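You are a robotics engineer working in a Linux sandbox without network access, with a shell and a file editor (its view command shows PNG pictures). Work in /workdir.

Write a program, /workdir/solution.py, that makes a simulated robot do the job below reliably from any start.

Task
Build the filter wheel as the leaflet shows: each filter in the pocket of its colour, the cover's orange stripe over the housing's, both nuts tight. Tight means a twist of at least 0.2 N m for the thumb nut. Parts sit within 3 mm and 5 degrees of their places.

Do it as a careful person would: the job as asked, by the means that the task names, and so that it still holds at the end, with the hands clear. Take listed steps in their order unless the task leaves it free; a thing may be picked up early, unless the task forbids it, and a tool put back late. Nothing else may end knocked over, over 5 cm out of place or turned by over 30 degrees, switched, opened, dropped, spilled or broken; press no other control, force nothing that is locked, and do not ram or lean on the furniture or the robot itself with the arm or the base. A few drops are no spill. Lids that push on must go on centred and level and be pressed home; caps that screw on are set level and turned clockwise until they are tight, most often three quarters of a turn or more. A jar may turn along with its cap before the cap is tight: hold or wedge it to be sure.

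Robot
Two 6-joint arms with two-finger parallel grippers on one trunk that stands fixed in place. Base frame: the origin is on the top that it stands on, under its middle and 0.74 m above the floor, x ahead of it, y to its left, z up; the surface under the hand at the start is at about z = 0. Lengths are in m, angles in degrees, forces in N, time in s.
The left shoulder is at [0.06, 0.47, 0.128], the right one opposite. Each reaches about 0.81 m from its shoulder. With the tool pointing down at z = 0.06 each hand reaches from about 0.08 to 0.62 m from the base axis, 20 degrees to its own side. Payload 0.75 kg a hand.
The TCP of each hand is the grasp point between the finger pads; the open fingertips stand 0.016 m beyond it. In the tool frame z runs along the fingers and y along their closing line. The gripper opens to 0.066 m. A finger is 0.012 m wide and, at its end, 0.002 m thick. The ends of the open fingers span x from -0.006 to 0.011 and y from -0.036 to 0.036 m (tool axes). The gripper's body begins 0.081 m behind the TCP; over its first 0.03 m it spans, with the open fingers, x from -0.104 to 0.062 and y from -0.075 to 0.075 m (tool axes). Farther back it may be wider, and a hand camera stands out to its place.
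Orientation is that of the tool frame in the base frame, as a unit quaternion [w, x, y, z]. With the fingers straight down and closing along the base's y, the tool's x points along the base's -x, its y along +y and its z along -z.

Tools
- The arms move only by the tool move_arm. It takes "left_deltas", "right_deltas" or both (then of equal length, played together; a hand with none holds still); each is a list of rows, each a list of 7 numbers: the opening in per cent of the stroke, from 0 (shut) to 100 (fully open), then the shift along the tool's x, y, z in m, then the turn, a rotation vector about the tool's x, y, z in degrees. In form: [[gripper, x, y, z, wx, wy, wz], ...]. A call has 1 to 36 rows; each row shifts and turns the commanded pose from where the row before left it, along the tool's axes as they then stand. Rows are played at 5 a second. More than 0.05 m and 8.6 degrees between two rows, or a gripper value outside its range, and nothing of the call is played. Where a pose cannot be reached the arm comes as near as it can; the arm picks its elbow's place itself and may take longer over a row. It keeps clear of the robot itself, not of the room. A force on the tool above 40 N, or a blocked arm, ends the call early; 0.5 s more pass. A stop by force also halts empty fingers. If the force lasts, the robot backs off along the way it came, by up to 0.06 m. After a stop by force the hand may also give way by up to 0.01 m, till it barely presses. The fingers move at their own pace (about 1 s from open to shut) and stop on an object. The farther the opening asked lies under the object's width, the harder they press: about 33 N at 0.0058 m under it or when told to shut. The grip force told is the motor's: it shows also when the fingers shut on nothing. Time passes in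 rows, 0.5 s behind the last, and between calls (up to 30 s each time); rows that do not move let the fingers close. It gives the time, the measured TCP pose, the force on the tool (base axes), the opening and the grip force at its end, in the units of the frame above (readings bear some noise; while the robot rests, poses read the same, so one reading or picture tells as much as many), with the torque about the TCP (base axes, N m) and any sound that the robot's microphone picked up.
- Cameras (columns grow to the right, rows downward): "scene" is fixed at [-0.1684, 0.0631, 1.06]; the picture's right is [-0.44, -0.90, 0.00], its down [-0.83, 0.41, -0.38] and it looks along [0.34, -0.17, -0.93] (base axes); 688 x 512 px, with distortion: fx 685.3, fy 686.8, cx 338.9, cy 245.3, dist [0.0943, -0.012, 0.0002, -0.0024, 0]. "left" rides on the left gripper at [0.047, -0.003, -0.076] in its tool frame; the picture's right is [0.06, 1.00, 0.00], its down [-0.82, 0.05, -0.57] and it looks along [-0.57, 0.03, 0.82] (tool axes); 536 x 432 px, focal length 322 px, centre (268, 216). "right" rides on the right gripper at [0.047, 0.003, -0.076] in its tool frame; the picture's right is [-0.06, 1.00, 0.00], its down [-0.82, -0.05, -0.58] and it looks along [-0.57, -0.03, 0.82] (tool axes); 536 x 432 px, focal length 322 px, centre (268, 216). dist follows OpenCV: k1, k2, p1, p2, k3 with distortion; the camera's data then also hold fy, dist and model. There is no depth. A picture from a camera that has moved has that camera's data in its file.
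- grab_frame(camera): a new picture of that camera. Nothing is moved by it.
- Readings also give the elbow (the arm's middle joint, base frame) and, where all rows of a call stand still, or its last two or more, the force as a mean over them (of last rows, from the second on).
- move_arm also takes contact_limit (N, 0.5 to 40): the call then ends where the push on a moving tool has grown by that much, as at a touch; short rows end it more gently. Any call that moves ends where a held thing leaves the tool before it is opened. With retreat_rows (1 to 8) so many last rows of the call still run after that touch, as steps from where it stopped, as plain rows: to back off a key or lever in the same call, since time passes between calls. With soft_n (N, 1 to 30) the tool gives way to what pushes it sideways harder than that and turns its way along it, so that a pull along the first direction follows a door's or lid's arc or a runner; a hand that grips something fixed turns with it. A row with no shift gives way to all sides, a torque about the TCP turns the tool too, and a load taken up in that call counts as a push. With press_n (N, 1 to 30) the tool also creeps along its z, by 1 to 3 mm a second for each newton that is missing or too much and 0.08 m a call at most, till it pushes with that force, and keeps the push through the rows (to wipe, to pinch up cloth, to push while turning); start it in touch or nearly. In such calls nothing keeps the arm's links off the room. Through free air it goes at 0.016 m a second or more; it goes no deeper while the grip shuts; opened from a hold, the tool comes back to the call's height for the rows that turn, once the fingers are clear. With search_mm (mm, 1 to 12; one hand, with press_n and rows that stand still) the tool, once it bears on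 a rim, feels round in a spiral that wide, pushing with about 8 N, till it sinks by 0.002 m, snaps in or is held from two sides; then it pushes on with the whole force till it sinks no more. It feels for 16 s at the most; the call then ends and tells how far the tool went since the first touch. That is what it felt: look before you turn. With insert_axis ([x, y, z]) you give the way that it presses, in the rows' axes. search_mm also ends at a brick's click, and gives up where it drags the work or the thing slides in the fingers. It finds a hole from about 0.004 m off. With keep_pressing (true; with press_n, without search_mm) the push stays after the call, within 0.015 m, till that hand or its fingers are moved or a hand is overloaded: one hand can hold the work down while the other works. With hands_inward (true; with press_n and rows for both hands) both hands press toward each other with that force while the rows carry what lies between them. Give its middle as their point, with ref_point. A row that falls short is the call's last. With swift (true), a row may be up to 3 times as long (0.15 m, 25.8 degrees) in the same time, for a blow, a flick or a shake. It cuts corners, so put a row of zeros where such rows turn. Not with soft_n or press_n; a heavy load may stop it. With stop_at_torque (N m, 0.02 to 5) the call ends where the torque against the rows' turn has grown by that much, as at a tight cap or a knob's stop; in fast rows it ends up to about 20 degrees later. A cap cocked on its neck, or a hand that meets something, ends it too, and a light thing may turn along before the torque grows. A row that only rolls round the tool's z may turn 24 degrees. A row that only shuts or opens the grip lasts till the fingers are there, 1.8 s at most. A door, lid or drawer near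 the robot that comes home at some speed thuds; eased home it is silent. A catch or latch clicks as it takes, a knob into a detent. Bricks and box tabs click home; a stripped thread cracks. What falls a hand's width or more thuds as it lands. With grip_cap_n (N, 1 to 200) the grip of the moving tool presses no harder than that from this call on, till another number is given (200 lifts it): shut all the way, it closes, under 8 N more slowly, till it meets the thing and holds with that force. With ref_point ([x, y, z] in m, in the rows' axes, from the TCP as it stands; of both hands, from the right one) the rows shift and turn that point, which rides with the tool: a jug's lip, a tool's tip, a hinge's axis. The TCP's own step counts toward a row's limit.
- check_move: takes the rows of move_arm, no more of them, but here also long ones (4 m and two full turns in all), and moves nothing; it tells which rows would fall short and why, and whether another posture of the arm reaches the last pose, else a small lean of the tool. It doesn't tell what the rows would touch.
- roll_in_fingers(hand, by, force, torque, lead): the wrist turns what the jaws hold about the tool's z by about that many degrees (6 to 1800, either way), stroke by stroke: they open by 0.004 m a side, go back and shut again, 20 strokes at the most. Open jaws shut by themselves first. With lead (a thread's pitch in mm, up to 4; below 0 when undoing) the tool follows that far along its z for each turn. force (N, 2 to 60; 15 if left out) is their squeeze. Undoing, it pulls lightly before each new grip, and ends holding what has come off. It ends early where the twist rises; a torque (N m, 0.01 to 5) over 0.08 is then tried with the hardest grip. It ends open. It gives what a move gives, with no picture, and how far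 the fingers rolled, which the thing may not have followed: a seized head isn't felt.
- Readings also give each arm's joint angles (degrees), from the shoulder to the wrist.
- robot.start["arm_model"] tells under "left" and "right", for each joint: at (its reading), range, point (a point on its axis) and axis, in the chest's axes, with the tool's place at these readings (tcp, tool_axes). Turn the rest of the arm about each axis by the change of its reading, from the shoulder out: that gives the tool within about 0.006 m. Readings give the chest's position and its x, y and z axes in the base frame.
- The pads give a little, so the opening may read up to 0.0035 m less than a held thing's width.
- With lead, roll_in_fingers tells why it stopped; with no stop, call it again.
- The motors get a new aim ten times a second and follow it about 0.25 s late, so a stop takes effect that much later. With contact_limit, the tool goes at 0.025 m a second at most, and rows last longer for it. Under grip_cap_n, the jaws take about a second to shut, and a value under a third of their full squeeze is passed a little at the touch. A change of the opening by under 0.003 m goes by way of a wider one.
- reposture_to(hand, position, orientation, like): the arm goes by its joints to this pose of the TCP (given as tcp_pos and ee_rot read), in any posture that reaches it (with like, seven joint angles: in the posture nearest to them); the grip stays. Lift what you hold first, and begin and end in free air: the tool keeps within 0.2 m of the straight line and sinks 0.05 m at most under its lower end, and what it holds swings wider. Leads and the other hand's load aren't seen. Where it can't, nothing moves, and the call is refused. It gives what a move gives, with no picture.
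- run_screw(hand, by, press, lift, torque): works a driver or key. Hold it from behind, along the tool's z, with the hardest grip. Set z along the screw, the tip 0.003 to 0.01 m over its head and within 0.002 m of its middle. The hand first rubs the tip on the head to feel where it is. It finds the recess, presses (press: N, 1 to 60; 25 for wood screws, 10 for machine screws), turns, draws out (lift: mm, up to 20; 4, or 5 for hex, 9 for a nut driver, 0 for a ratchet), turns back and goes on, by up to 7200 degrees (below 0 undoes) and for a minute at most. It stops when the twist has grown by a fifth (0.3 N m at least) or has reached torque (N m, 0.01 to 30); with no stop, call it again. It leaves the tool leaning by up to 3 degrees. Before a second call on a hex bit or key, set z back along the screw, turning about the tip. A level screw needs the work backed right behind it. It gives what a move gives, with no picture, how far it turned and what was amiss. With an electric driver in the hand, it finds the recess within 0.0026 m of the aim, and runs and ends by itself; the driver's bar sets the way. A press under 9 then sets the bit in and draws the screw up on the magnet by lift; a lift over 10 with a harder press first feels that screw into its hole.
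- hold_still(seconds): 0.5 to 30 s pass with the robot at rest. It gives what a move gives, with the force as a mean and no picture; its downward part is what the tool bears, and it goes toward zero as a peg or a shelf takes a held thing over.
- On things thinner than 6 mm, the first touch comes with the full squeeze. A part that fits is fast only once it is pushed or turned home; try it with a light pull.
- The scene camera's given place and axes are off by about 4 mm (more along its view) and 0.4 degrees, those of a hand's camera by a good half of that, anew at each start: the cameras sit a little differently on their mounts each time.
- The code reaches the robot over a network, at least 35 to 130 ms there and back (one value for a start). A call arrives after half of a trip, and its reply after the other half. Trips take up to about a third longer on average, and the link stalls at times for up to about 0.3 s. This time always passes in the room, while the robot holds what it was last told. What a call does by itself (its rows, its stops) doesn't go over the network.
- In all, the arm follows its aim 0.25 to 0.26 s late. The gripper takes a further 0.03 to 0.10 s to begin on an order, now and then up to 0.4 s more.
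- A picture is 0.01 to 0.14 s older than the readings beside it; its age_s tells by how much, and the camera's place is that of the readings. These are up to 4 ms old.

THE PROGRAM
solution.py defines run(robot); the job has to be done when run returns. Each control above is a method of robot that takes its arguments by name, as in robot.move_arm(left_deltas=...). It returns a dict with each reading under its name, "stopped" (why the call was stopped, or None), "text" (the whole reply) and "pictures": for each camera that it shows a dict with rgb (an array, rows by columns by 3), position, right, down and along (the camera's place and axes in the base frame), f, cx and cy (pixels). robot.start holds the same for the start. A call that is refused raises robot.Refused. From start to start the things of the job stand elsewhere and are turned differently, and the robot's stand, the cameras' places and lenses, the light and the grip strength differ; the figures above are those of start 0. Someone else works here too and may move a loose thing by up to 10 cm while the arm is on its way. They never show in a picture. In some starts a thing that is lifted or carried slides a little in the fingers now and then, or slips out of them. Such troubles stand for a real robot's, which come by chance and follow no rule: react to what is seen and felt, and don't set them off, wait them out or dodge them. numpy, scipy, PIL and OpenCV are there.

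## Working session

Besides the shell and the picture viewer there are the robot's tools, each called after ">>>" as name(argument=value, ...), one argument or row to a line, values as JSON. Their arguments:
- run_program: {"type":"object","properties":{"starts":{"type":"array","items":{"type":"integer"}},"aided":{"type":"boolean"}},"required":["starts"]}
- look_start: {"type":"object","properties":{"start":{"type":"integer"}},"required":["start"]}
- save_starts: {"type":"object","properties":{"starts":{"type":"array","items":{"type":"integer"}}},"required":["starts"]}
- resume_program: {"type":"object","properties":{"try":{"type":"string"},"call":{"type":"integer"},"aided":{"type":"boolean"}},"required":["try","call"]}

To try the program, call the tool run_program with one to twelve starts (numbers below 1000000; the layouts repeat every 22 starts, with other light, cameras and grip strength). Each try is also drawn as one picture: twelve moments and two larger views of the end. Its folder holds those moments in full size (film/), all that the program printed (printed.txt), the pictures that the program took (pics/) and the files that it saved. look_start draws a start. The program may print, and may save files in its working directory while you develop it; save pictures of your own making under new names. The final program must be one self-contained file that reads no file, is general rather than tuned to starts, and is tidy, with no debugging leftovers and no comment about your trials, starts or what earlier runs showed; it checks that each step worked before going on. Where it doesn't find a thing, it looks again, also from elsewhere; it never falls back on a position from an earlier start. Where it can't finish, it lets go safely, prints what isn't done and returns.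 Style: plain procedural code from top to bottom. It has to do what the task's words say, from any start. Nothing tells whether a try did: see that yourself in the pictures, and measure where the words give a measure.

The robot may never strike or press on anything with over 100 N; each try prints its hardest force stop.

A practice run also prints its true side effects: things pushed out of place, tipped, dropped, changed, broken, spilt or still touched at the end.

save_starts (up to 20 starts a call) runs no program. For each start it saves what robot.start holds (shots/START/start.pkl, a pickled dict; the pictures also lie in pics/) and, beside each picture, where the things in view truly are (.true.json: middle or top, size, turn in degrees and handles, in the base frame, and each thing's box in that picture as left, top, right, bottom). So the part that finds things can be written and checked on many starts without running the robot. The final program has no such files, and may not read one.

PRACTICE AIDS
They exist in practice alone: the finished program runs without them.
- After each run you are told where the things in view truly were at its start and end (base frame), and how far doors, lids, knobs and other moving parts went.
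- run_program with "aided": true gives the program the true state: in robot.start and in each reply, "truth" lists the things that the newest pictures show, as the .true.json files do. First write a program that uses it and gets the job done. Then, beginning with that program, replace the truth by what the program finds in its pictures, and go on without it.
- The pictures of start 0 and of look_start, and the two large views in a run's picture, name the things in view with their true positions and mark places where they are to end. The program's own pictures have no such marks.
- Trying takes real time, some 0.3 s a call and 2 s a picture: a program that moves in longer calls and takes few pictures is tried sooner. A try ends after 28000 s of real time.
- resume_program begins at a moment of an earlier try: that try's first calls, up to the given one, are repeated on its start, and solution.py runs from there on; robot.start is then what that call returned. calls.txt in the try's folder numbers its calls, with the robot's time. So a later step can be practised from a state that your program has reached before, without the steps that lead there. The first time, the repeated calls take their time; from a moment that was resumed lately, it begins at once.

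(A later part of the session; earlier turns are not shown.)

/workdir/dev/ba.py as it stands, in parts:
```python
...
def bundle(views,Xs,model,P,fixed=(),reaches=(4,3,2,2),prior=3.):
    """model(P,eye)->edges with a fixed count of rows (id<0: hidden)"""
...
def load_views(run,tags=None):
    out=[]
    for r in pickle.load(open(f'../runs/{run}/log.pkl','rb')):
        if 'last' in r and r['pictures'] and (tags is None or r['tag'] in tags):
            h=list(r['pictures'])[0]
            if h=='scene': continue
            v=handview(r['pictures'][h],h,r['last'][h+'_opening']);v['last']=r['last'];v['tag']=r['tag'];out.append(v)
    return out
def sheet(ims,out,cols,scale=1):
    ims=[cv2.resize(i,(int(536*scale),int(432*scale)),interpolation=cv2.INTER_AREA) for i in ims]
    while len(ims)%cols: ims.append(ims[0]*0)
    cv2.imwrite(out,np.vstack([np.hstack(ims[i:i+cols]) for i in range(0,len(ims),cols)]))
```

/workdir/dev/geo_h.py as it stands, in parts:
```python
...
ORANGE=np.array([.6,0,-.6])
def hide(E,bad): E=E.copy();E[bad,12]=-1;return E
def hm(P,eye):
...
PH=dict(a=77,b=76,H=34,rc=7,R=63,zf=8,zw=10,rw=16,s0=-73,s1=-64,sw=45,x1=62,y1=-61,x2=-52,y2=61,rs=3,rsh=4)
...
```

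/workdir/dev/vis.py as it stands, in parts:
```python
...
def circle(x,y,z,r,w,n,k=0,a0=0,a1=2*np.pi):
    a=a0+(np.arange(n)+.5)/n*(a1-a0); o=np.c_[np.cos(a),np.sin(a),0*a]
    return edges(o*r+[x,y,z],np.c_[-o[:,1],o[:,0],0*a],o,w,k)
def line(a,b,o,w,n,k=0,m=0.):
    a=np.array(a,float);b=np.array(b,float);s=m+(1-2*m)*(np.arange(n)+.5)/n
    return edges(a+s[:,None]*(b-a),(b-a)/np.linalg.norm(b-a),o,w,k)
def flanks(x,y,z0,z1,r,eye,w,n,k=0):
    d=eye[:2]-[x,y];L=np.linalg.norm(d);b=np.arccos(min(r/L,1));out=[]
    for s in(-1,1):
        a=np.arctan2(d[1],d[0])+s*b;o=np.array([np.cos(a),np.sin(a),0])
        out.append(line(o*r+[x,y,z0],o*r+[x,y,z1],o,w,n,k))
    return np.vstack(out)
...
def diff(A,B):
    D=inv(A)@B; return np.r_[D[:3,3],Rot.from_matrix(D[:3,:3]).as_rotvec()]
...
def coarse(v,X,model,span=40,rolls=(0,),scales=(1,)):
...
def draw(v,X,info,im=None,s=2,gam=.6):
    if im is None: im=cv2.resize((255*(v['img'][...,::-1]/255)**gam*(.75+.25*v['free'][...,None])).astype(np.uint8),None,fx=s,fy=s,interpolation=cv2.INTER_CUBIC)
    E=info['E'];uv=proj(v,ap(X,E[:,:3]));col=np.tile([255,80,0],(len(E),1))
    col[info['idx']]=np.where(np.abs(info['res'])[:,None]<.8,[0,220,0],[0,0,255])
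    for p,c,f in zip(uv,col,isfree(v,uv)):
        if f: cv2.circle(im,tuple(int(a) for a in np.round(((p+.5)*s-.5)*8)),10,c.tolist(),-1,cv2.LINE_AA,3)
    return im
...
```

>>> run_program(
  starts=[0],
  aided=true,
)

```text
start 0: the program ran to its end; ended at 128 s after 93 calls; force stops 0; side effects: none; picture: runs/006_start0/film.png
truly, at the start (base frame, m): filter disc middle [0.29, 0.213, 0.012], turned -83.0 degrees; red filter middle [0.338, -0.104, 0.009], turned 142.0 degrees; yellow filter middle [0.156, -0.155, 0.009], turned 135.0 degrees; green filter middle [0.092, 0.298, 0.009], turned -122.0 degrees; blue filter middle [0.073, -0.139, 0.009], turned 7.0 degrees; purple filter middle [0.087, 0.173, 0.009], turned 139.0 degrees; clear cover middle [0.263, -0.341, 0.011], turned 157.0 degrees; thumb nut middle [0.015, 0.09, 0.008], turned -22.0 degrees; thumb nut middle [0.145, 0.182, 0.008], turned -180.0 degrees; leaflet middle [0.523, -0.057, 0.133], turned -85.0 degrees
truly, at the end (base frame, m): filter disc middle [0.29, 0.213, 0.012], turned -83.0 degrees; red filter middle [0.338, -0.104, 0.009], turned 142.0 degrees; yellow filter middle [0.156, -0.155, 0.009], turned 135.0 degrees; green filter middle [0.092, 0.298, 0.009], turned -122.0 degrees; blue filter middle [0.073, -0.139, 0.009], turned 7.0 degrees; purple filter middle [0.087, 0.173, 0.009], turned 139.0 degrees; clear cover middle [0.263, -0.341, 0.011], turned 157.0 degrees; thumb nut middle [0.015, 0.09, 0.008], turned -22.0 degrees; thumb nut middle [0.145, 0.182, 0.008], turned -180.0 degrees; leaflet middle [0.523, -0.057, 0.133], turned -85.0 degrees
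0.66  0.28  0.02  0.09 -0.4 ] tau [-0.6   2.09  4.54 -0.2   3.2  -0.  ]  
r  84.9 cmd [232.  22. 140.] err [ -2.3  -0.1 -12.1] qerr [ 0.23  1.31  0.04  0.01  0.24 -0.28] tau [ 0.66  0.45 -0.17  0.29 -0.37 -0.04]  
r  87.7 cmd [232.  22. 140.] err [ -1.2  -0.3 -12.4] qerr [ 0.18  1.5  -0.24 -0.16  0.48  0.59] tau [0.15 0.88 1.23 0.15 0.54 0.04]  
r  90.5 cmd [232.  22. 140.] err [ -1.3  -0.1 -12.2] qerr [ 0.11  1.4  -0.1   0.06  0.29  0.45] tau [ 0.63  0.44 -0.33  0.14 -0.52  0.01]  
r  93.4 cmd [232.  22. 140.] err [ -1.2  -0.4 -12.7] qerr [0.1  1.36 0.07 0.03 0.19 0.45] tau [ 0.38 -1.68 -3.47  0.05 -2.24  0.02]  
r  96.2 cmd [232.  22. 140.] err [ -1.   -0.5 -12.5] qerr [ 0.09  1.33  0.08 -0.01  0.18  0.11] tau [-0.1   0.33 -0.19 -0.09 -0.33  0.01]  
r cover 99.6 cmd [ 263. -330.  187.] err [-0.5  3.1 -4.4] qerr [ 0.38  0.97  0.02  0.3  -0.18  0.5 ] tau [ 0.62 -0.05 -2.89  0.28 -2.12  0.01]  
r cover 101.8 cmd [ 255. -355.  117.] err [-2.8  0.1 -2.9] qerr [ 0.48  0.48  0.13 -0.23  0.44  0.09] tau [-0.01 -0.09 -2.15 -0.05 -1.03 -0.07]  
r cover 104.6 cmd [ 248. -341.  177.] err [-3.4 -1.7 -4.5] qerr [ 0.04 -0.06  0.93  0.11 -0.11  0.02] tau [-0.25  0.47  2.6  -0.13  0.94 -0.  ]  
r cover 106.5 cmd [ 228. -341.  102.] err [-1.5 -1.2 -2.4] qerr [0.16 0.41 0.12 0.15 0.33 0.34] tau [ 0.15 -0.49 -2.61 -0.4  -0.89  0.03]  
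r cover 109.5 cmd [ 261. -337.  138.] err [-5.1 -1.4 -4.1] qerr [ 0.61 -0.2   0.99 -0.26 -0.02  0.28] tau [ 0.31  0.53  2.67  0.1   1.01 -0.07]  
r cover 111.7 cmd [ 262. -344.  109.] err [-2.8 -0.  -0.8] qerr [ 0.3  -0.07  0.24  0.05  0.31 -0.06] tau [ 0.09 -0.35 -0.25  0.03  0.33  0.  ]  
r cover 114.9 cmd [ 272. -346.   80.] err [-2.5 -0.4 -0.3] qerr [ 0.14 -0.15  0.22  0.1   0.34  0.58] tau [-0.08 -0.39 -0.62  0.05  0.02  0.07]  
r  116.8 cmd [ 200. -200.  150.] err [-1.9 -4.  -4.6] qerr [-0.03 -0.23  1.16 -0.01 -0.42  0.43] tau [ 0.05  0.37  2.66 -0.01  1.21  0.01]  
r yellow 118.5 cmd [ 154. -155.   64.] err [ 0.1 -0.7  0.2] qerr [ 0.01  0.07 -0.12 -0.12  0.39  0.19] tau [-0.35 -1.27 -1.08 -0.26  0.23 -0.07]  
r yellow 121.5 cmd [ 142. -179.   51.] err [-0.8 -1.9 -4.7] qerr [ 0.32  0.91 -0.15  0.02  0.69  0.38] tau [ 0.27  0.2  -2.4  -0.05 -1.    0.09]  
r yellow 124.0 cmd [ 158. -164.   63.] err [-2.1 -4.4 -3.2] qerr [ 0.21 -0.05  0.69 -0.32  0.12  0.55] tau [ 0.33  0.79  3.03 -0.09  1.29 -0.04]  
r  127.6 cmd [ 250. -330.  200.] err [-3.3 -1.1 -7.7] qerr [ 0.21  0.36  1.2   0.06 -0.32  0.09] tau [ 0.23  1.23  1.24  0.28 -0.62  0.01]
```

```bash
cd /workdir/dev; cat > geo_h2.py <<'EOF'
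from geo_h import *
V=load_views('006_start0');pickle.dump(V,open('/tmp/V6.pkl','wb'))
V=[v for v in V if v['tag'] in('housing','roll')]
V0,X0=pickle.load(open('/tmp/VH.pkl','rb'))
V+=[V0[i] for i in(2,3,4,5,6,7,10,11,12,13,14,15)]
W=mk(np.eye(3),[.229,.022,0]);Xs=[]
P=dict(PH,s0=-71,s1=-62)
for rnd in range(2):
  Xs=[];ims=[]
  for v in V:
    m=lambda e:hm(P,e)
    X=coarse(v,inv(v['T'])@W,m,span=40,rolls=(-3,0,3),scales=(.97,1,1.03))
    X,info=fit(v,X,m,sig=(.01,.01,.01,.05,.05,.05),reaches=(10,8,5,3,2));Xs.append(X)
  P,Xs=bundle(V,Xs,hm,P,fixed=['b'],reaches=(10,8,5,3,2,2))
for v,X in zip(V,Xs):
    X,info=fit(v,X,m,sig=(.01,.01,.01,.05,.05,.05),reaches=(2,2));ims.append(draw(v,X,info))
    d=diff(W,v['T']@X);print(v['hand'],info['n'],info['seen'],round(info['rms'],2),d[:3]*1000,np.degrees(d[3:]))
sheet([ims[i] for i in(0,1,3,4,8,16)],'../view/a.png',3,1.25)
pickle.dump((V,Xs,P),open('/tmp/VH2.pkl','wb'))
EOF
time python3 geo_h2.py
```

```text
a=75.99(0.02), H=32.64(0.58), rc=8.29(0.08), R=62.45(0.01), zf=9.94(0.58), zw=12.32(0.58), rw=15.34(0.02), s0=-74.93(0.02), s1=-67.19(0.02), sw=44.89(0.05), x1=59.50(0.04), y1=-59.28(0.05), x2=-59.25(0.05), y2=59.36(0.05), rs=3.01(0.01), rsh=3.86(0.01)
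[0: n2101 0.01/0.08] [1: n10 0.04/0.06] [2: n254 -0.03/0.11] [3: n1 0.04/0.04] [4: n1921 0.01/0.22] [5: n1732 -0.03/0.20] [6: n658 0.07/0.18] [7: n460 -0.10/0.26] [8: n287 0.01/0.10] [9: n337 0.01/0.06] [10: n83 0.04/0.32] [11: n375 -0.05/0.12] [12: n208 0.08/0.15] [13: n443 0.00/0.11]
a=75.99(0.02), H=32.79(0.58), rc=8.29(0.08), R=62.45(0.01), zf=10.09(0.58), zw=12.47(0.58), rw=15.34(0.02), s0=-74.93(0.02), s1=-67.19(0.02), sw=44.88(0.05), x1=59.50(0.04), y1=-59.28(0.05), x2=-59.25(0.05), y2=59.36(0.05), rs=3.01(0.01), rsh=3.86(0.01)
[-1: n1 0.32/0.32] [0: n2101 0.01/0.08] [1: n10 0.02/0.05] [2: n254 -0.03/0.11] [3: n1 0.05/0.05] [4: n1919 0.01/0.21] [5: n1733 -0.03/0.20] [6: n658 0.06/0.18] [7: n459 -0.10/0.26] [8: n286 0.01/0.10] [9: n337 0.01/0.06] [10: n83 0.05/0.31] [11: n375 -0.05/0.13] [12: n208 0.08/0.15] [13: n443 0.00/0.11]
left 271 314 0.22 [3.05 5.58 5.54] [ 1.39 -0.91 -0.73]
left 245 279 0.17 [1.84 4.25 4.37] [ 1.37 -1.04 -1.1 ]
left 280 308 0.25 [3.45 2.96 5.78] [ 1.13 -1.09 -0.82]
left 265 305 0.24 [-1.11  3.78  0.99] [ 1.29 -0.84 -1.48]
left 291 356 0.23 [2.35 5.48 4.6 ] [ 1.33 -0.82 -0.97]
left 281 338 0.28 [0.39 4.4  2.47] [ 1.33 -0.52 -1.52]
left 266 297 0.22 [1.02 3.53 3.9 ] [ 1.29 -0.79 -1.27]
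left 312 340 0.17 [1.95 4.13 4.61] [ 1.39 -0.95 -1.07]
left 302 327 0.18 [1.54 3.71 4.61] [ 1.28 -0.9  -1.11]
left 303 351 0.19 [1.82 4.2  4.29] [ 1.26 -0.87 -1.16]
left 275 313 0.2 [1.29 3.04 4.16] [ 1.22 -0.75 -1.23]
left 317 325 0.17 [1.09 3.5  3.83] [ 1.38 -0.8  -1.22]
left 247 261 0.2 [1.25 3.68 4.02] [ 1.37 -0.96 -1.22]
left 264 305 0.22 [1.28 3.79 4.08] [ 1.26 -0.78 -1.23]
left 238 291 0.25 [1.54 3.64 4.16] [ 1.23 -0.78 -1.17]
right 244 289 0.31 [-9.26 -7.64 -1.51] [-0.44  1.73  2.93]
right 286 316 0.28 [-3.18 -9.4  -5.29] [-1.39  0.64  1.42]
right 288 327 0.27 [-6.73 -7.42 -1.43] [-0.68  1.64  2.45]
right 263 313 0.27 [-7.47 -7.32 -1.26] [-0.37  2.08  2.5 ]
right 256 313 0.28 [-6.74 -6.8  -1.66] [-0.23  1.84  2.37]
right 250 308 0.27 [-7.26 -7.17 -1.39] [-0.28  2.1   2.35]
right 223 260 0.28 [-6.98 -7.66 -1.79] [-0.44  1.9   2.41]
right 295 305 0.24 [-6.22 -7.57 -1.87] [-0.52  1.84  2.33]
right 259 294 0.25 [-5.84 -7.56 -1.65] [-0.53  1.61  2.27]
left 116 116 0.18 [0.55 2.74 2.5 ] [ 1.6  -0.78 -1.26]
left 96 104 0.3 [1.35 3.51 5.01] [ 4.6  -0.81 -0.22]
left 116 139 0.26 [1.85 2.79 5.21] [ 1.84 -0.65 -1.02]
left 133 164 0.25 [0.77 1.87 3.34] [ 0.67 -0.78 -1.24]
left 137 140 0.19 [-0.04  3.13  2.26] [ 1.5  -0.78 -1.39]
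left 227 243 0.26 [0.42 3.88 2.75] [ 1.32 -0.46 -1.16]
right 114 115 0.14 [-5.19 -9.45 -0.04] [-0.09  1.71  2.15]
right 112 116 0.15 [-4.22 -9.77 -0.02] [0.16 1.95 2.71]
right 196 210 0.28 [-3.7  -8.58 -0.64] [-0.38  2.    2.56]
right 210 249 0.32 [-3.56 -7.1  -1.95] [-0.35  2.1   2.17]
right 111 117 0.19 [-7.14 -8.94  0.06] [0.16 1.86 2.05]
right 103 142 0.35 [-9.08 -7.55  1.78] [1.62 1.96 2.15]
real	3m1.339s
user	2m56.670s
sys	0m3.193s
```

View /workdir/view/a.png

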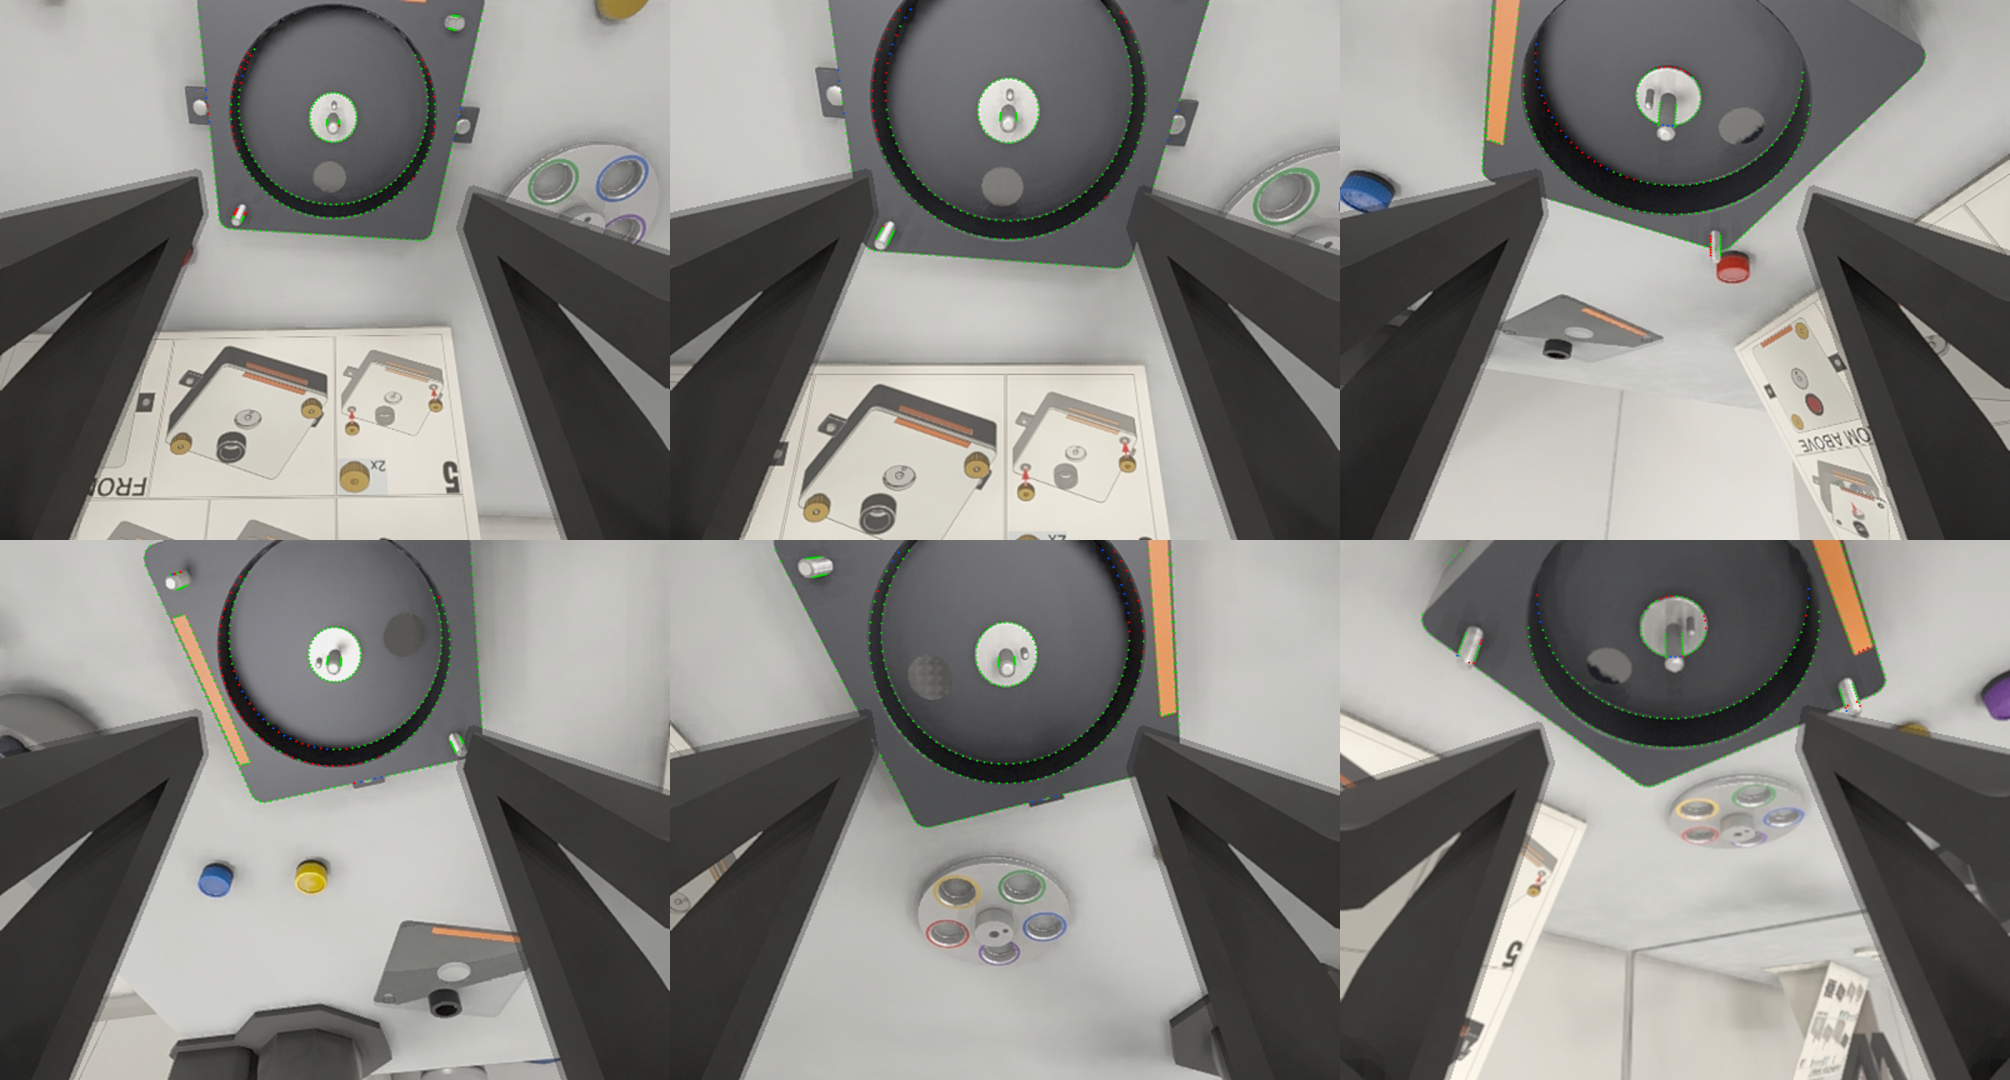

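```bash
cd /workdir/dev; python3 -c "
import json,glob
print({(x['name'],tuple(x['size'])) for i in range(22) for x in json.load(open(f'../shots/{i}/pics/000_scene.true.json'))['things'] if x['name']!='leaflet'})
print({tuple(x['size']) for i in range(22) for x in json.load(open(f'../shots/{i}/pics/000_scene.true.json'))['things'] if x['name']=='leaflet'})
from ba import *
V=pickle.load(open('/tmp/V6.pkl','rb'))
def g(v): return (255*(v['img'][...,::-1]/255)**.75).astype(np.uint8)
a=[cv2.resize(g(v)[0:260,100:430],(495,390),interpolation=cv2.INTER_CUBIC) for v in V if v['tag'] in('disc',)]
b=[cv2.resize(g(v)[80:210,185:350],(495,390),interpolation=cv2.INTER_CUBIC) for v in V if v['tag'] in('nut','purple','yellow')]
c=[cv2.resize(g(v)[0:340,50:486],(495,390),interpolation=cv2.INTER_CUBIC) for v in V if v['tag'] in('cover',)]
cv2.imwrite('../view/a.png',np.vstack([np.hstack(a),np.hstack([b[0],b[1],b[3],b[4]]),np.hstack([b[5],b[6],c[0],c[1]]),np.hstack(c[3:7])]))
"
```

```text
{('thumb nut', (0.026, 0.026, 0.015)), ('clear cover', (0.154, 0.154, 0.021)), ('red filter', (0.028, 0.028, 0.017)), ('yellow filter', (0.028, 0.028, 0.017)), ('blue filter', (0.028, 0.028, 0.017)), ('green filter', (0.028, 0.028, 0.017)), ('filter disc', (0.121, 0.121, 0.023)), ('purple filter', (0.028, 0.028, 0.017))}
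{(0.42, 0.193, 0.265)}
```

View /workdir/view/a.png

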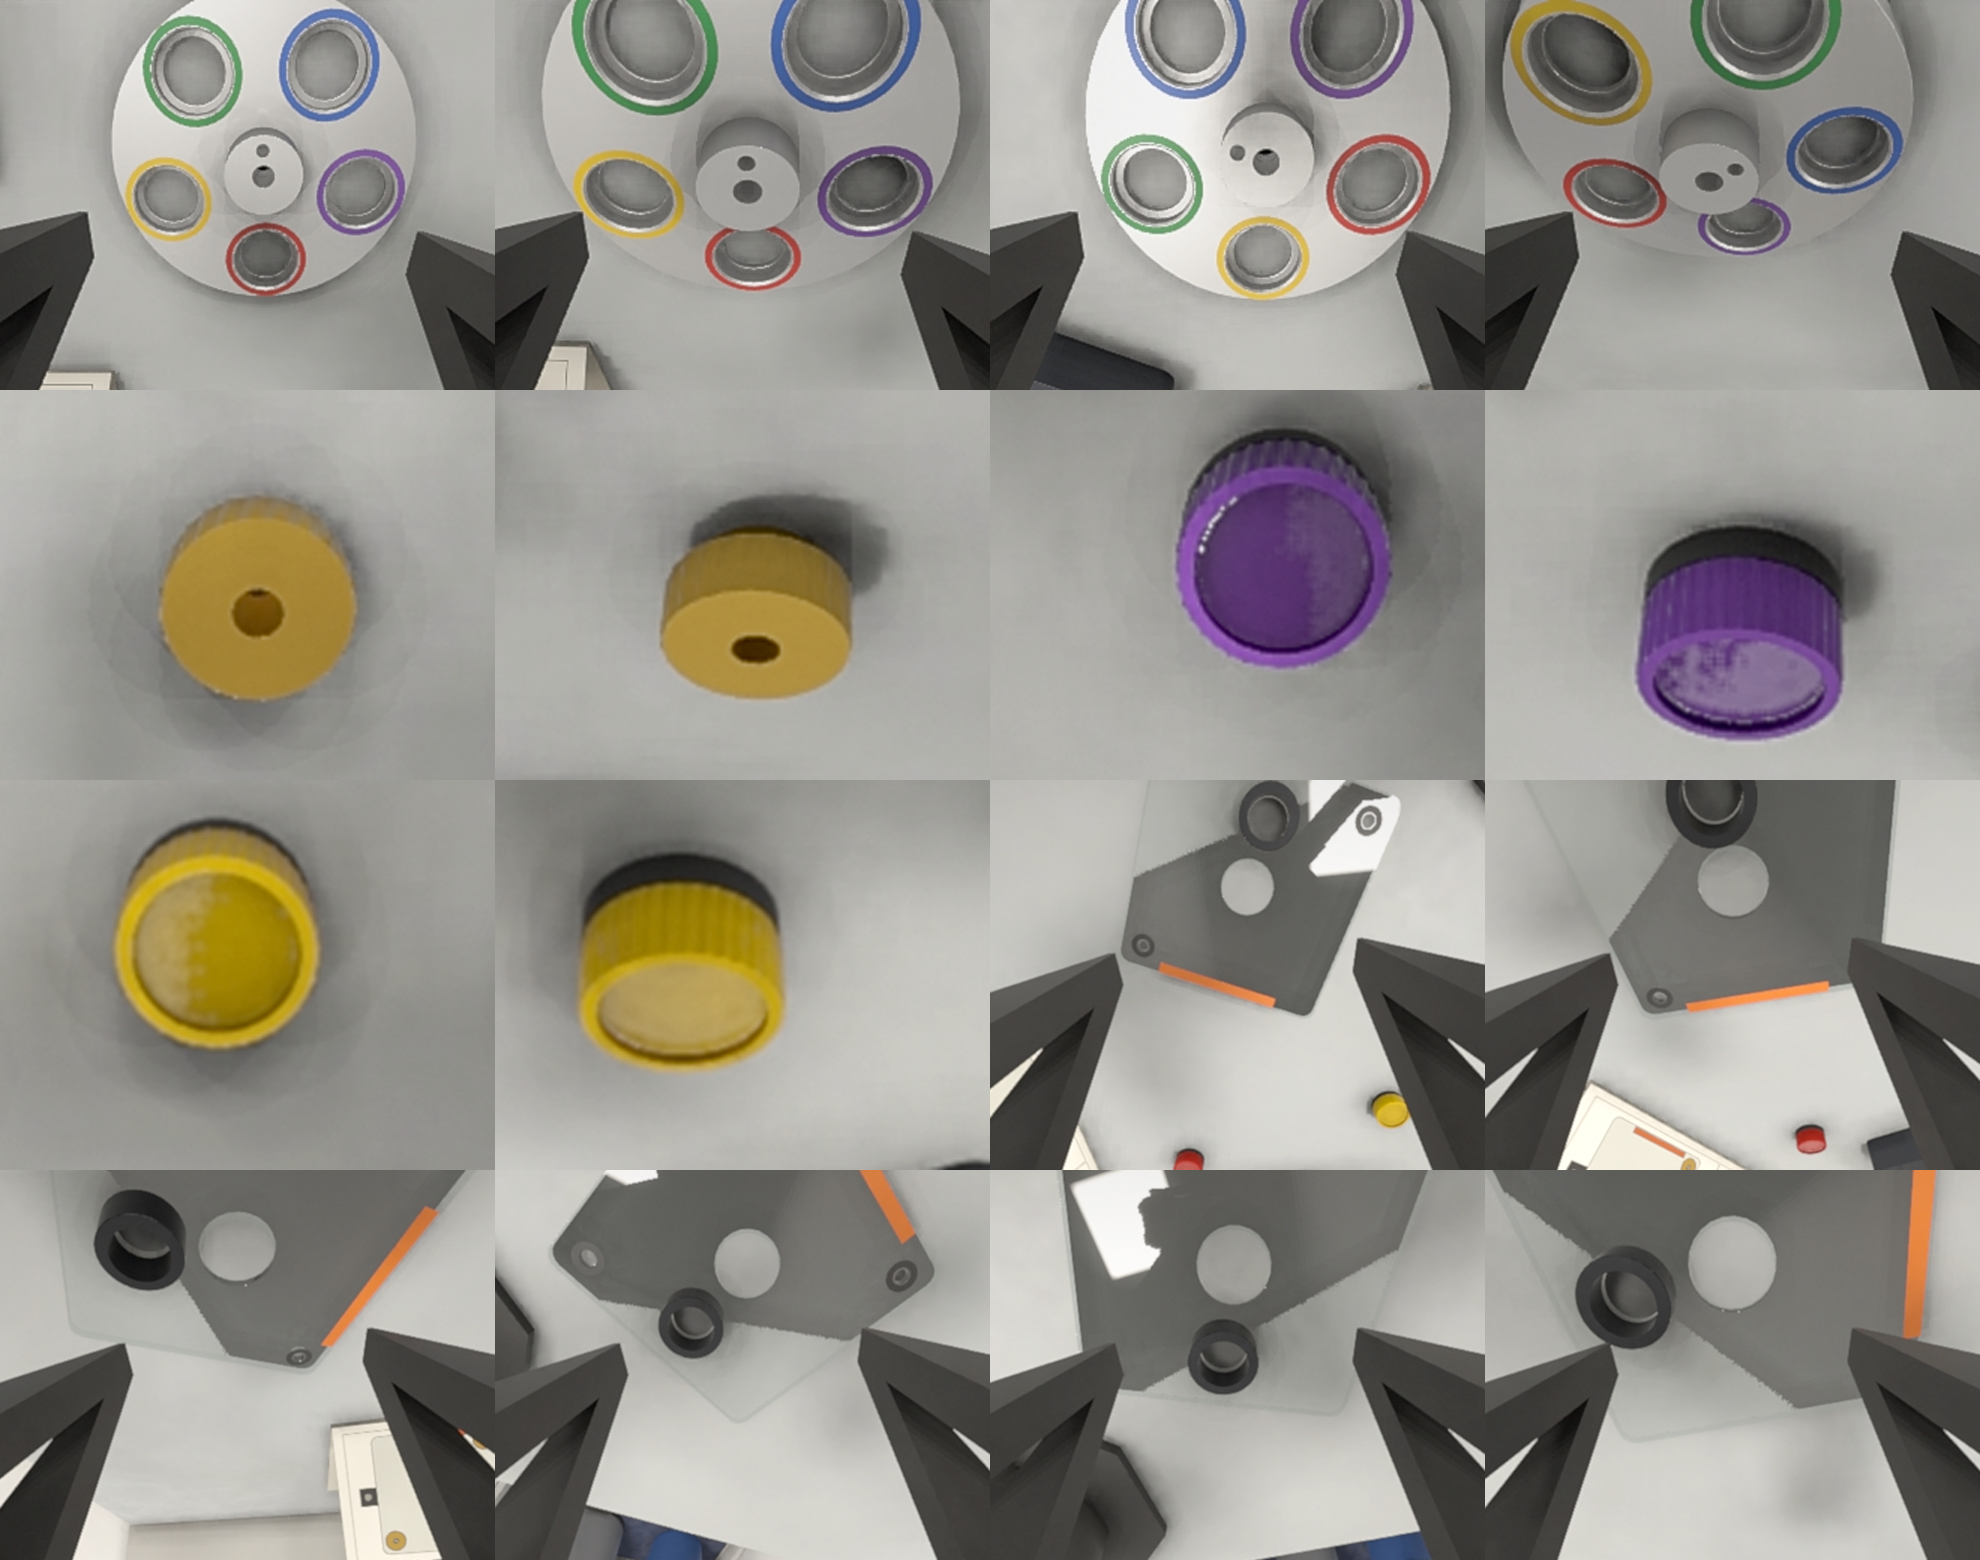

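```bash
cd /workdir/dev; cat > geo_p.py <<'EOF'
from geo_h import *
import sys
COL=dict(red=[1,-.5,-.5],yellow=[.55,.45,-1],green=[-.75,1,-.25],blue=[-.85,-.15,1],purple=[.25,-1,.75],nut=[.75,.25,-1])
COL={k:.6*np.array(x) for k,x in COL.items()}
ANG=dict(red=0,yellow=-72,green=-144,blue=144,purple=72)
def behind(E,eye,x,y,z0,z1,r):
    bad=np.zeros(len(E),bool);d=eye-E[:,:3]
    for z in np.linspace(z0,z1,5):
        t=(z-E[:,2])/d[:,2];bad|=(t>1e-4)&(np.linalg.norm(E[:,:2]+d[:,:2]*t[:,None]-[x,y],axis=1)<r)
    return hide(E,bad)
def facing(E,eye): return ((eye-E[:,:3])*E[:,6:9]).sum(1)>0
def dm(P,eye):
    p={k:x/1000 for k,x in P.items()};E=[]
    for k,a in ANG.items():
        x,y=p['rp']*np.cos(np.radians(a)),p['rp']*np.sin(np.radians(a))
        E+=[circle(x,y,p['zt'],p['ro'],-COL[k],28,0),circle(x,y,p['zt'],p['ri'],COL[k],28,1)]
    C=circle(0,0,p['zt'],p['R'],[0,0,0],60,2);E.append(C)
    E=[behind(np.vstack(E),eye,0,0,p['zt'],p['zh'],p['rh']+.001)]
    E+=[circle(0,0,p['zh'],p['rh'],[0,0,0],30,3),circle(0,0,p['zh'],p['rc'],GREY,12,4),circle(p['xp'],0,p['zh'],p['rpin'],GREY,10,5)]
    return np.vstack(E)
PD=dict(rp=42,zt=9,ro=17,ri=14.5,R=60.5,rh=15,zh=23,rc=4.3,xp=-9.5,rpin=2.6)
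def fm(P,eye,c):
    p={k:x/1000 for k,x in P.items()};w=-COL[c]
    T=circle(0,0,p['zt'],p['r'],w,60,0);f=facing(T,eye);T[f,9:12]=0;T[f,12]=1
    B=circle(0,0,p['zb'],p['r'],w,60,2);E=[T,hide(B,~facing(B,eye)),flanks(0,0,p['zb']+.001,p['zt']-.001,p['r'],eye,w,6,3)]
    if c=='nut': E.append(circle(0,0,p['zt'],p['ri'],GREY,16,4))
    else:
        C=circle(0,0,p['zt'],p['ri'],GREY,50,4);E.append(hide(C,facing(C,eye)))
        C=circle(0,0,p['z0'],p['rf'],GREY,50,5);E.append(hide(C,~facing(C,eye)))
    return np.vstack(E)
PF=dict(zt=17,r=14,zb=5,ri=11.5,z0=0,rf=13.5);PN=dict(zt=15,r=13,zb=5,ri=3.2)
def cm(P,eye):
    p={k:x/1000 for k,x in P.items()};s0,s1,w,z=p['s0'],p['s1'],p['sw'],p['zt'];a=p['a'];rc=.008
    E=[line([s0,-w,z],[s0,w,z],[-1,0,0],-ORANGE,24,0),line([s1,-w,z],[s1,w,z],[1,0,0],-ORANGE,24,1)]+[line([s0,s*w,z],[s1,s*w,z],[0,s,0],-ORANGE,4,2,.15) for s in(-1,1)]
    E.append(circle(0,0,z,p['rc'],[0,0,0],30,3))
    for s in(-1,1): E.append(circle(s*p['xb'],-s*p['xb'],z,p['rb'],[0,0,0],14,4))
    O=np.vstack([line([s*a,-a+rc,z],[s*a,a-rc,z],[s,0,0],GREY,24,5) for s in(-1,1)]+[line([-a+rc,s*a,z],[a-rc,s*a,z],[0,s,0],GREY,24,5) for s in(-1,1)])
    O[facing(O,eye),2]=p['z0'];E.append(hide(O,(O[:,0]<-.07)&(np.abs(O[:,1])<.05)))
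    E=[behind(np.vstack(E),eye,p['xp'],0,z,p['zp'],p['rp']+.001)]
    T=circle(p['xp'],0,p['zp'],p['rp'],GREY,50,6);f=facing(T,eye);T[f,9:12]*=-1;T[f,12]=7
    B=circle(p['xp'],0,z,p['rp'],GREY,50,8)
    E+=[T,hide(B,~facing(B,eye)),flanks(p['xp'],0,z,p['zp'],p['rp'],eye,GREY,6,9)]
    C=circle(p['xp'],0,p['zp'],p['rpi'],GREY,40,10);E.append(hide(C,facing(C,eye)))
    return np.vstack(E)
PC=dict(s0=-76,s1=-68,sw=45.4,zt=4,z0=0,a=77,rc=17,xb=60,rb=7,xp=42,zp=21,rp=18,rpi=12.5)
def Rz(d): return Rot.from_euler('z',d,degrees=True).as_matrix()
if __name__=='__main__':
    V6=pickle.load(open('/tmp/V6.pkl','rb'));V5=load_views('005_start0',['disc','cover']);ims=[]
    for tag,model,P,W,fixed in [('disc',dm,PD,mk(Rz(7),[.29,.213,0]),['zh','R']),('cover',cm,PC,mk(Rz(157+90),[.263,-.341,0]),['zp','xb']),
        ('nut',lambda P,e:fm(P,e,'nut'),PN,mk(Rz(0),[.145,.182,0]),['zt','r']),('purple',lambda P,e:fm(P,e,'purple'),PF,mk(Rz(0),[.087,.173,0]),['zt','r']),('yellow',lambda P,e:fm(P,e,'yellow'),PF,mk(Rz(0),[.156,-.155,0]),['zt','r'])]:
        V=[v for v in V6+V5 if v['tag']==tag];print(tag)
        for rnd in range(2):
            Xs=[]
            for v in V:
                m=lambda e:model(P,e)
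                X=coarse(v,inv(v['T'])@W,m,span=40,rolls=(-3,0,3),scales=(.96,1,1.04))
                X,info=fit(v,X,m,sig=(.01,.01,.01,.03,.03,.03),reaches=(8,5,3,2));Xs.append(X)
            P,Xs=bundle(V,Xs,model,P,fixed=fixed,reaches=(6,4,3,2))
        for j,(v,X) in enumerate(zip(V,Xs)):
            X,info=fit(v,X,m,sig=(.01,.01,.01,.05,.05,.05),reaches=(2,2))
            if j in(1,2,4)[:3 if tag=='cover' else 1 if tag!='disc' else 2]: ims.append(draw(v,X,info)[:560,180:880])
            D=v['T']@X@inv(W);print('  ',v['hand'],info['n'],info['seen'],round(info['rms'],2),((v['T']@X)[:3,3]-W[:3,3])*1000,Rot.from_matrix(D[:3,:3]).as_rotvec(degrees=True))
    sheet(ims,'../view/a.png',4,.95)
EOF
time python3 geo_p.py
```

```text
disc
rp=42.23(0.01), zt=9.15(0.04), ro=18.08(0.01), ri=15.45(0.01), rh=15.03(0.02), rc=4.23(0.02), xp=-9.57(0.03), rpin=2.45(0.02)
[0: n860 -0.02/0.08] [1: n878 -0.00/0.07] [2: n303 -0.04/0.13] [3: n231 0.01/0.10] [4: n96 -0.03/0.10] [5: n76 -0.05/0.14]
rp=42.23(0.01), zt=9.15(0.04), ro=18.08(0.01), ri=15.45(0.01), rh=15.03(0.02), rc=4.23(0.02), xp=-9.57(0.03), rpin=2.45(0.02)
[0: n860 -0.02/0.09] [1: n878 -0.00/0.07] [2: n303 -0.04/0.13] [3: n231 0.01/0.10] [4: n96 -0.03/0.10] [5: n76 -0.05/0.14]
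   left 376 383 0.13 [5.02 6.45 0.56] [ 1.67 -0.35 -1.33]
   left 323 328 0.15 [6.12 2.85 2.13] [ 1.56 -0.61 -1.21]
   left 327 334 0.15 [3.87 4.64 0.82] [ 1.56 -0.22 -1.47]
   left 323 335 0.18 [6.96 2.28 5.01] [ 1.38 -0.58 -1.03]
   left 239 242 0.14 [3.17 5.99 0.43] [ 1.59 -0.21 -1.51]
   left 267 274 0.16 [3.07 3.75 0.47] [ 1.57 -0.11 -1.71]
   left 274 278 0.17 [3.85 2.72 1.36] [ 1.39 -0.19 -1.68]
   left 273 278 0.13 [2.36 3.58 0.11] [ 1.61  0.09 -1.74]
cover
s0=-77.62(0.10), s1=-69.74(0.09), sw=46.50(0.09), zt=4.53(0.16), z0=0.00(3.00), a=76.82(0.08), rc=17.79(0.03), rb=6.63(0.06), xp=42.86(0.07), rp=17.80(0.04), rpi=12.78(0.06)
[0: n155 0.00/0.07] [1: n155 0.00/0.06] [2: n40 -0.02/0.20] [3: n217 -0.02/0.42] [4: n115 -0.04/0.90] [5: n365 0.03/0.25] [6: n244 0.11/0.22] [7: n42 -1.91/1.91] [8: n113 -0.13/0.38] [9: n88 -0.19/0.36] [10: n113 -0.05/0.21]
s0=-78.45(0.09), s1=-70.49(0.08), sw=46.95(0.09), zt=4.36(0.16), z0=0.00(3.00), a=77.55(0.08), rc=17.98(0.03), rb=5.81(0.06), xp=43.26(0.07), rp=17.97(0.04), rpi=12.91(0.06)
[0: n155 0.00/0.08] [1: n155 -0.01/0.06] [2: n40 -0.02/0.28] [3: n218 0.00/0.41] [4: n115 -0.04/0.88] [5: n366 0.04/0.25] [6: n249 0.09/0.20] [7: n45 -1.89/1.95] [8: n107 -0.19/0.41] [9: n84 -0.33/0.42] [10: n111 -0.05/0.20]
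   right 173 256 0.3 [ -8.95   1.32 -10.56] [-0.9   2.68  2.08]
   right 124 198 0.27 [-2.16  5.51 -9.29] [0.67 1.37 1.76]
   right 176 253 0.3 [-7.23  2.86 -7.48] [-1.93  2.78  2.11]
   right 173 248 0.28 [ 0.64 -6.66 -9.45] [-2.41  1.02  0.06]
   right 163 244 0.33 [-6.28  0.26 -9.43] [-2.89  2.07  2.23]
   right 144 185 0.32 [-5.92  0.82 -7.8 ] [-2.86  1.21  2.57]
   right 132 203 0.28 [-4.25  0.04 -6.13] [-0.69  3.    2.01]
   right 53 67 0.31 [-6.   -1.63 -3.9 ] [0.77 2.96 2.65]
   right 103 111 0.15 [-3.51  0.26 -9.81] [-0.22  1.73  1.64]
   right 87 168 0.27 [-5.88  2.09 -6.15] [-1.66  2.73  1.54]
nut
zb=5.71(0.09), ri=3.37(0.04)
[0: n100 -0.03/0.10] [1: n80 0.03/0.09] [2: n73 -0.12/0.19] [3: n36 0.06/0.23] [4: n48 0.02/0.13]
zb=5.71(0.09), ri=3.37(0.04)
[0: n100 -0.03/0.10] [1: n80 0.03/0.09] [2: n74 -0.11/0.22] [3: n36 0.06/0.25] [4: n48 0.01/0.13]
   left 106 113 0.22 [ 7.18  3.58 -2.19] [ 0.82 -2.07  0.23]
   left 113 116 0.2 [ 6.53 -2.72 -0.94] [ 0.8  -1.31  4.41]
   left 107 115 0.21 [ 2.42  0.7  -3.07] [ 0.56 -0.44 -2.43]
purple
zb=5.63(0.10), ri=11.91(0.04), z0=0.65(0.15), rf=14.29(0.09)
[0: n67 0.01/0.08] [1: n53 0.01/0.12] [2: n49 0.01/0.08] [3: n24 0.02/0.21] [4: n56 -0.01/0.05] [5: n43 -0.00/0.10]
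zb=5.63(0.10), ri=11.91(0.04), z0=0.63(0.15), rf=14.27(0.09)
[0: n68 0.00/0.09] [1: n52 0.02/0.11] [2: n47 -0.01/0.09] [3: n24 0.01/0.19] [4: n54 -0.01/0.06] [5: n43 -0.01/0.07]
   left 135 145 0.18 [ 6.56  0.76 -1.  ] [ 0.53 -0.72  4.1 ]
   left 145 148 0.15 [ 7.55 -4.85  1.65] [ 0.19 -1.62 -1.79]
yellow
zb=5.55(0.09), ri=12.00(0.04), z0=0.69(0.14), rf=14.24(0.07)
[0: n102 -0.05/0.13] [1: n78 0.04/0.14] [2: n76 0.00/0.09] [3: n36 0.01/0.17] [4: n82 -0.01/0.12] [5: n64 0.02/0.08]
zb=5.56(0.09), ri=12.00(0.04), z0=0.70(0.14), rf=14.24(0.07)
[0: n101 -0.05/0.12] [1: n79 0.03/0.14] [2: n77 0.01/0.09] [3: n36 0.02/0.17] [4: n83 -0.01/0.12] [5: n65 0.01/0.08]
   right 141 147 0.19 [ 1.47 -5.91 -7.26] [-0.81  1.32  2.  ]
   right 146 148 0.18 [ 9.41 -3.75 -7.68] [-1.52 -0.45 -3.26]
   right 145 149 0.21 [ 0.04 -1.24 -7.43] [-0.54  1.12 -0.05]
real	0m37.302s
user	0m35.267s
sys	0m0.846s
```

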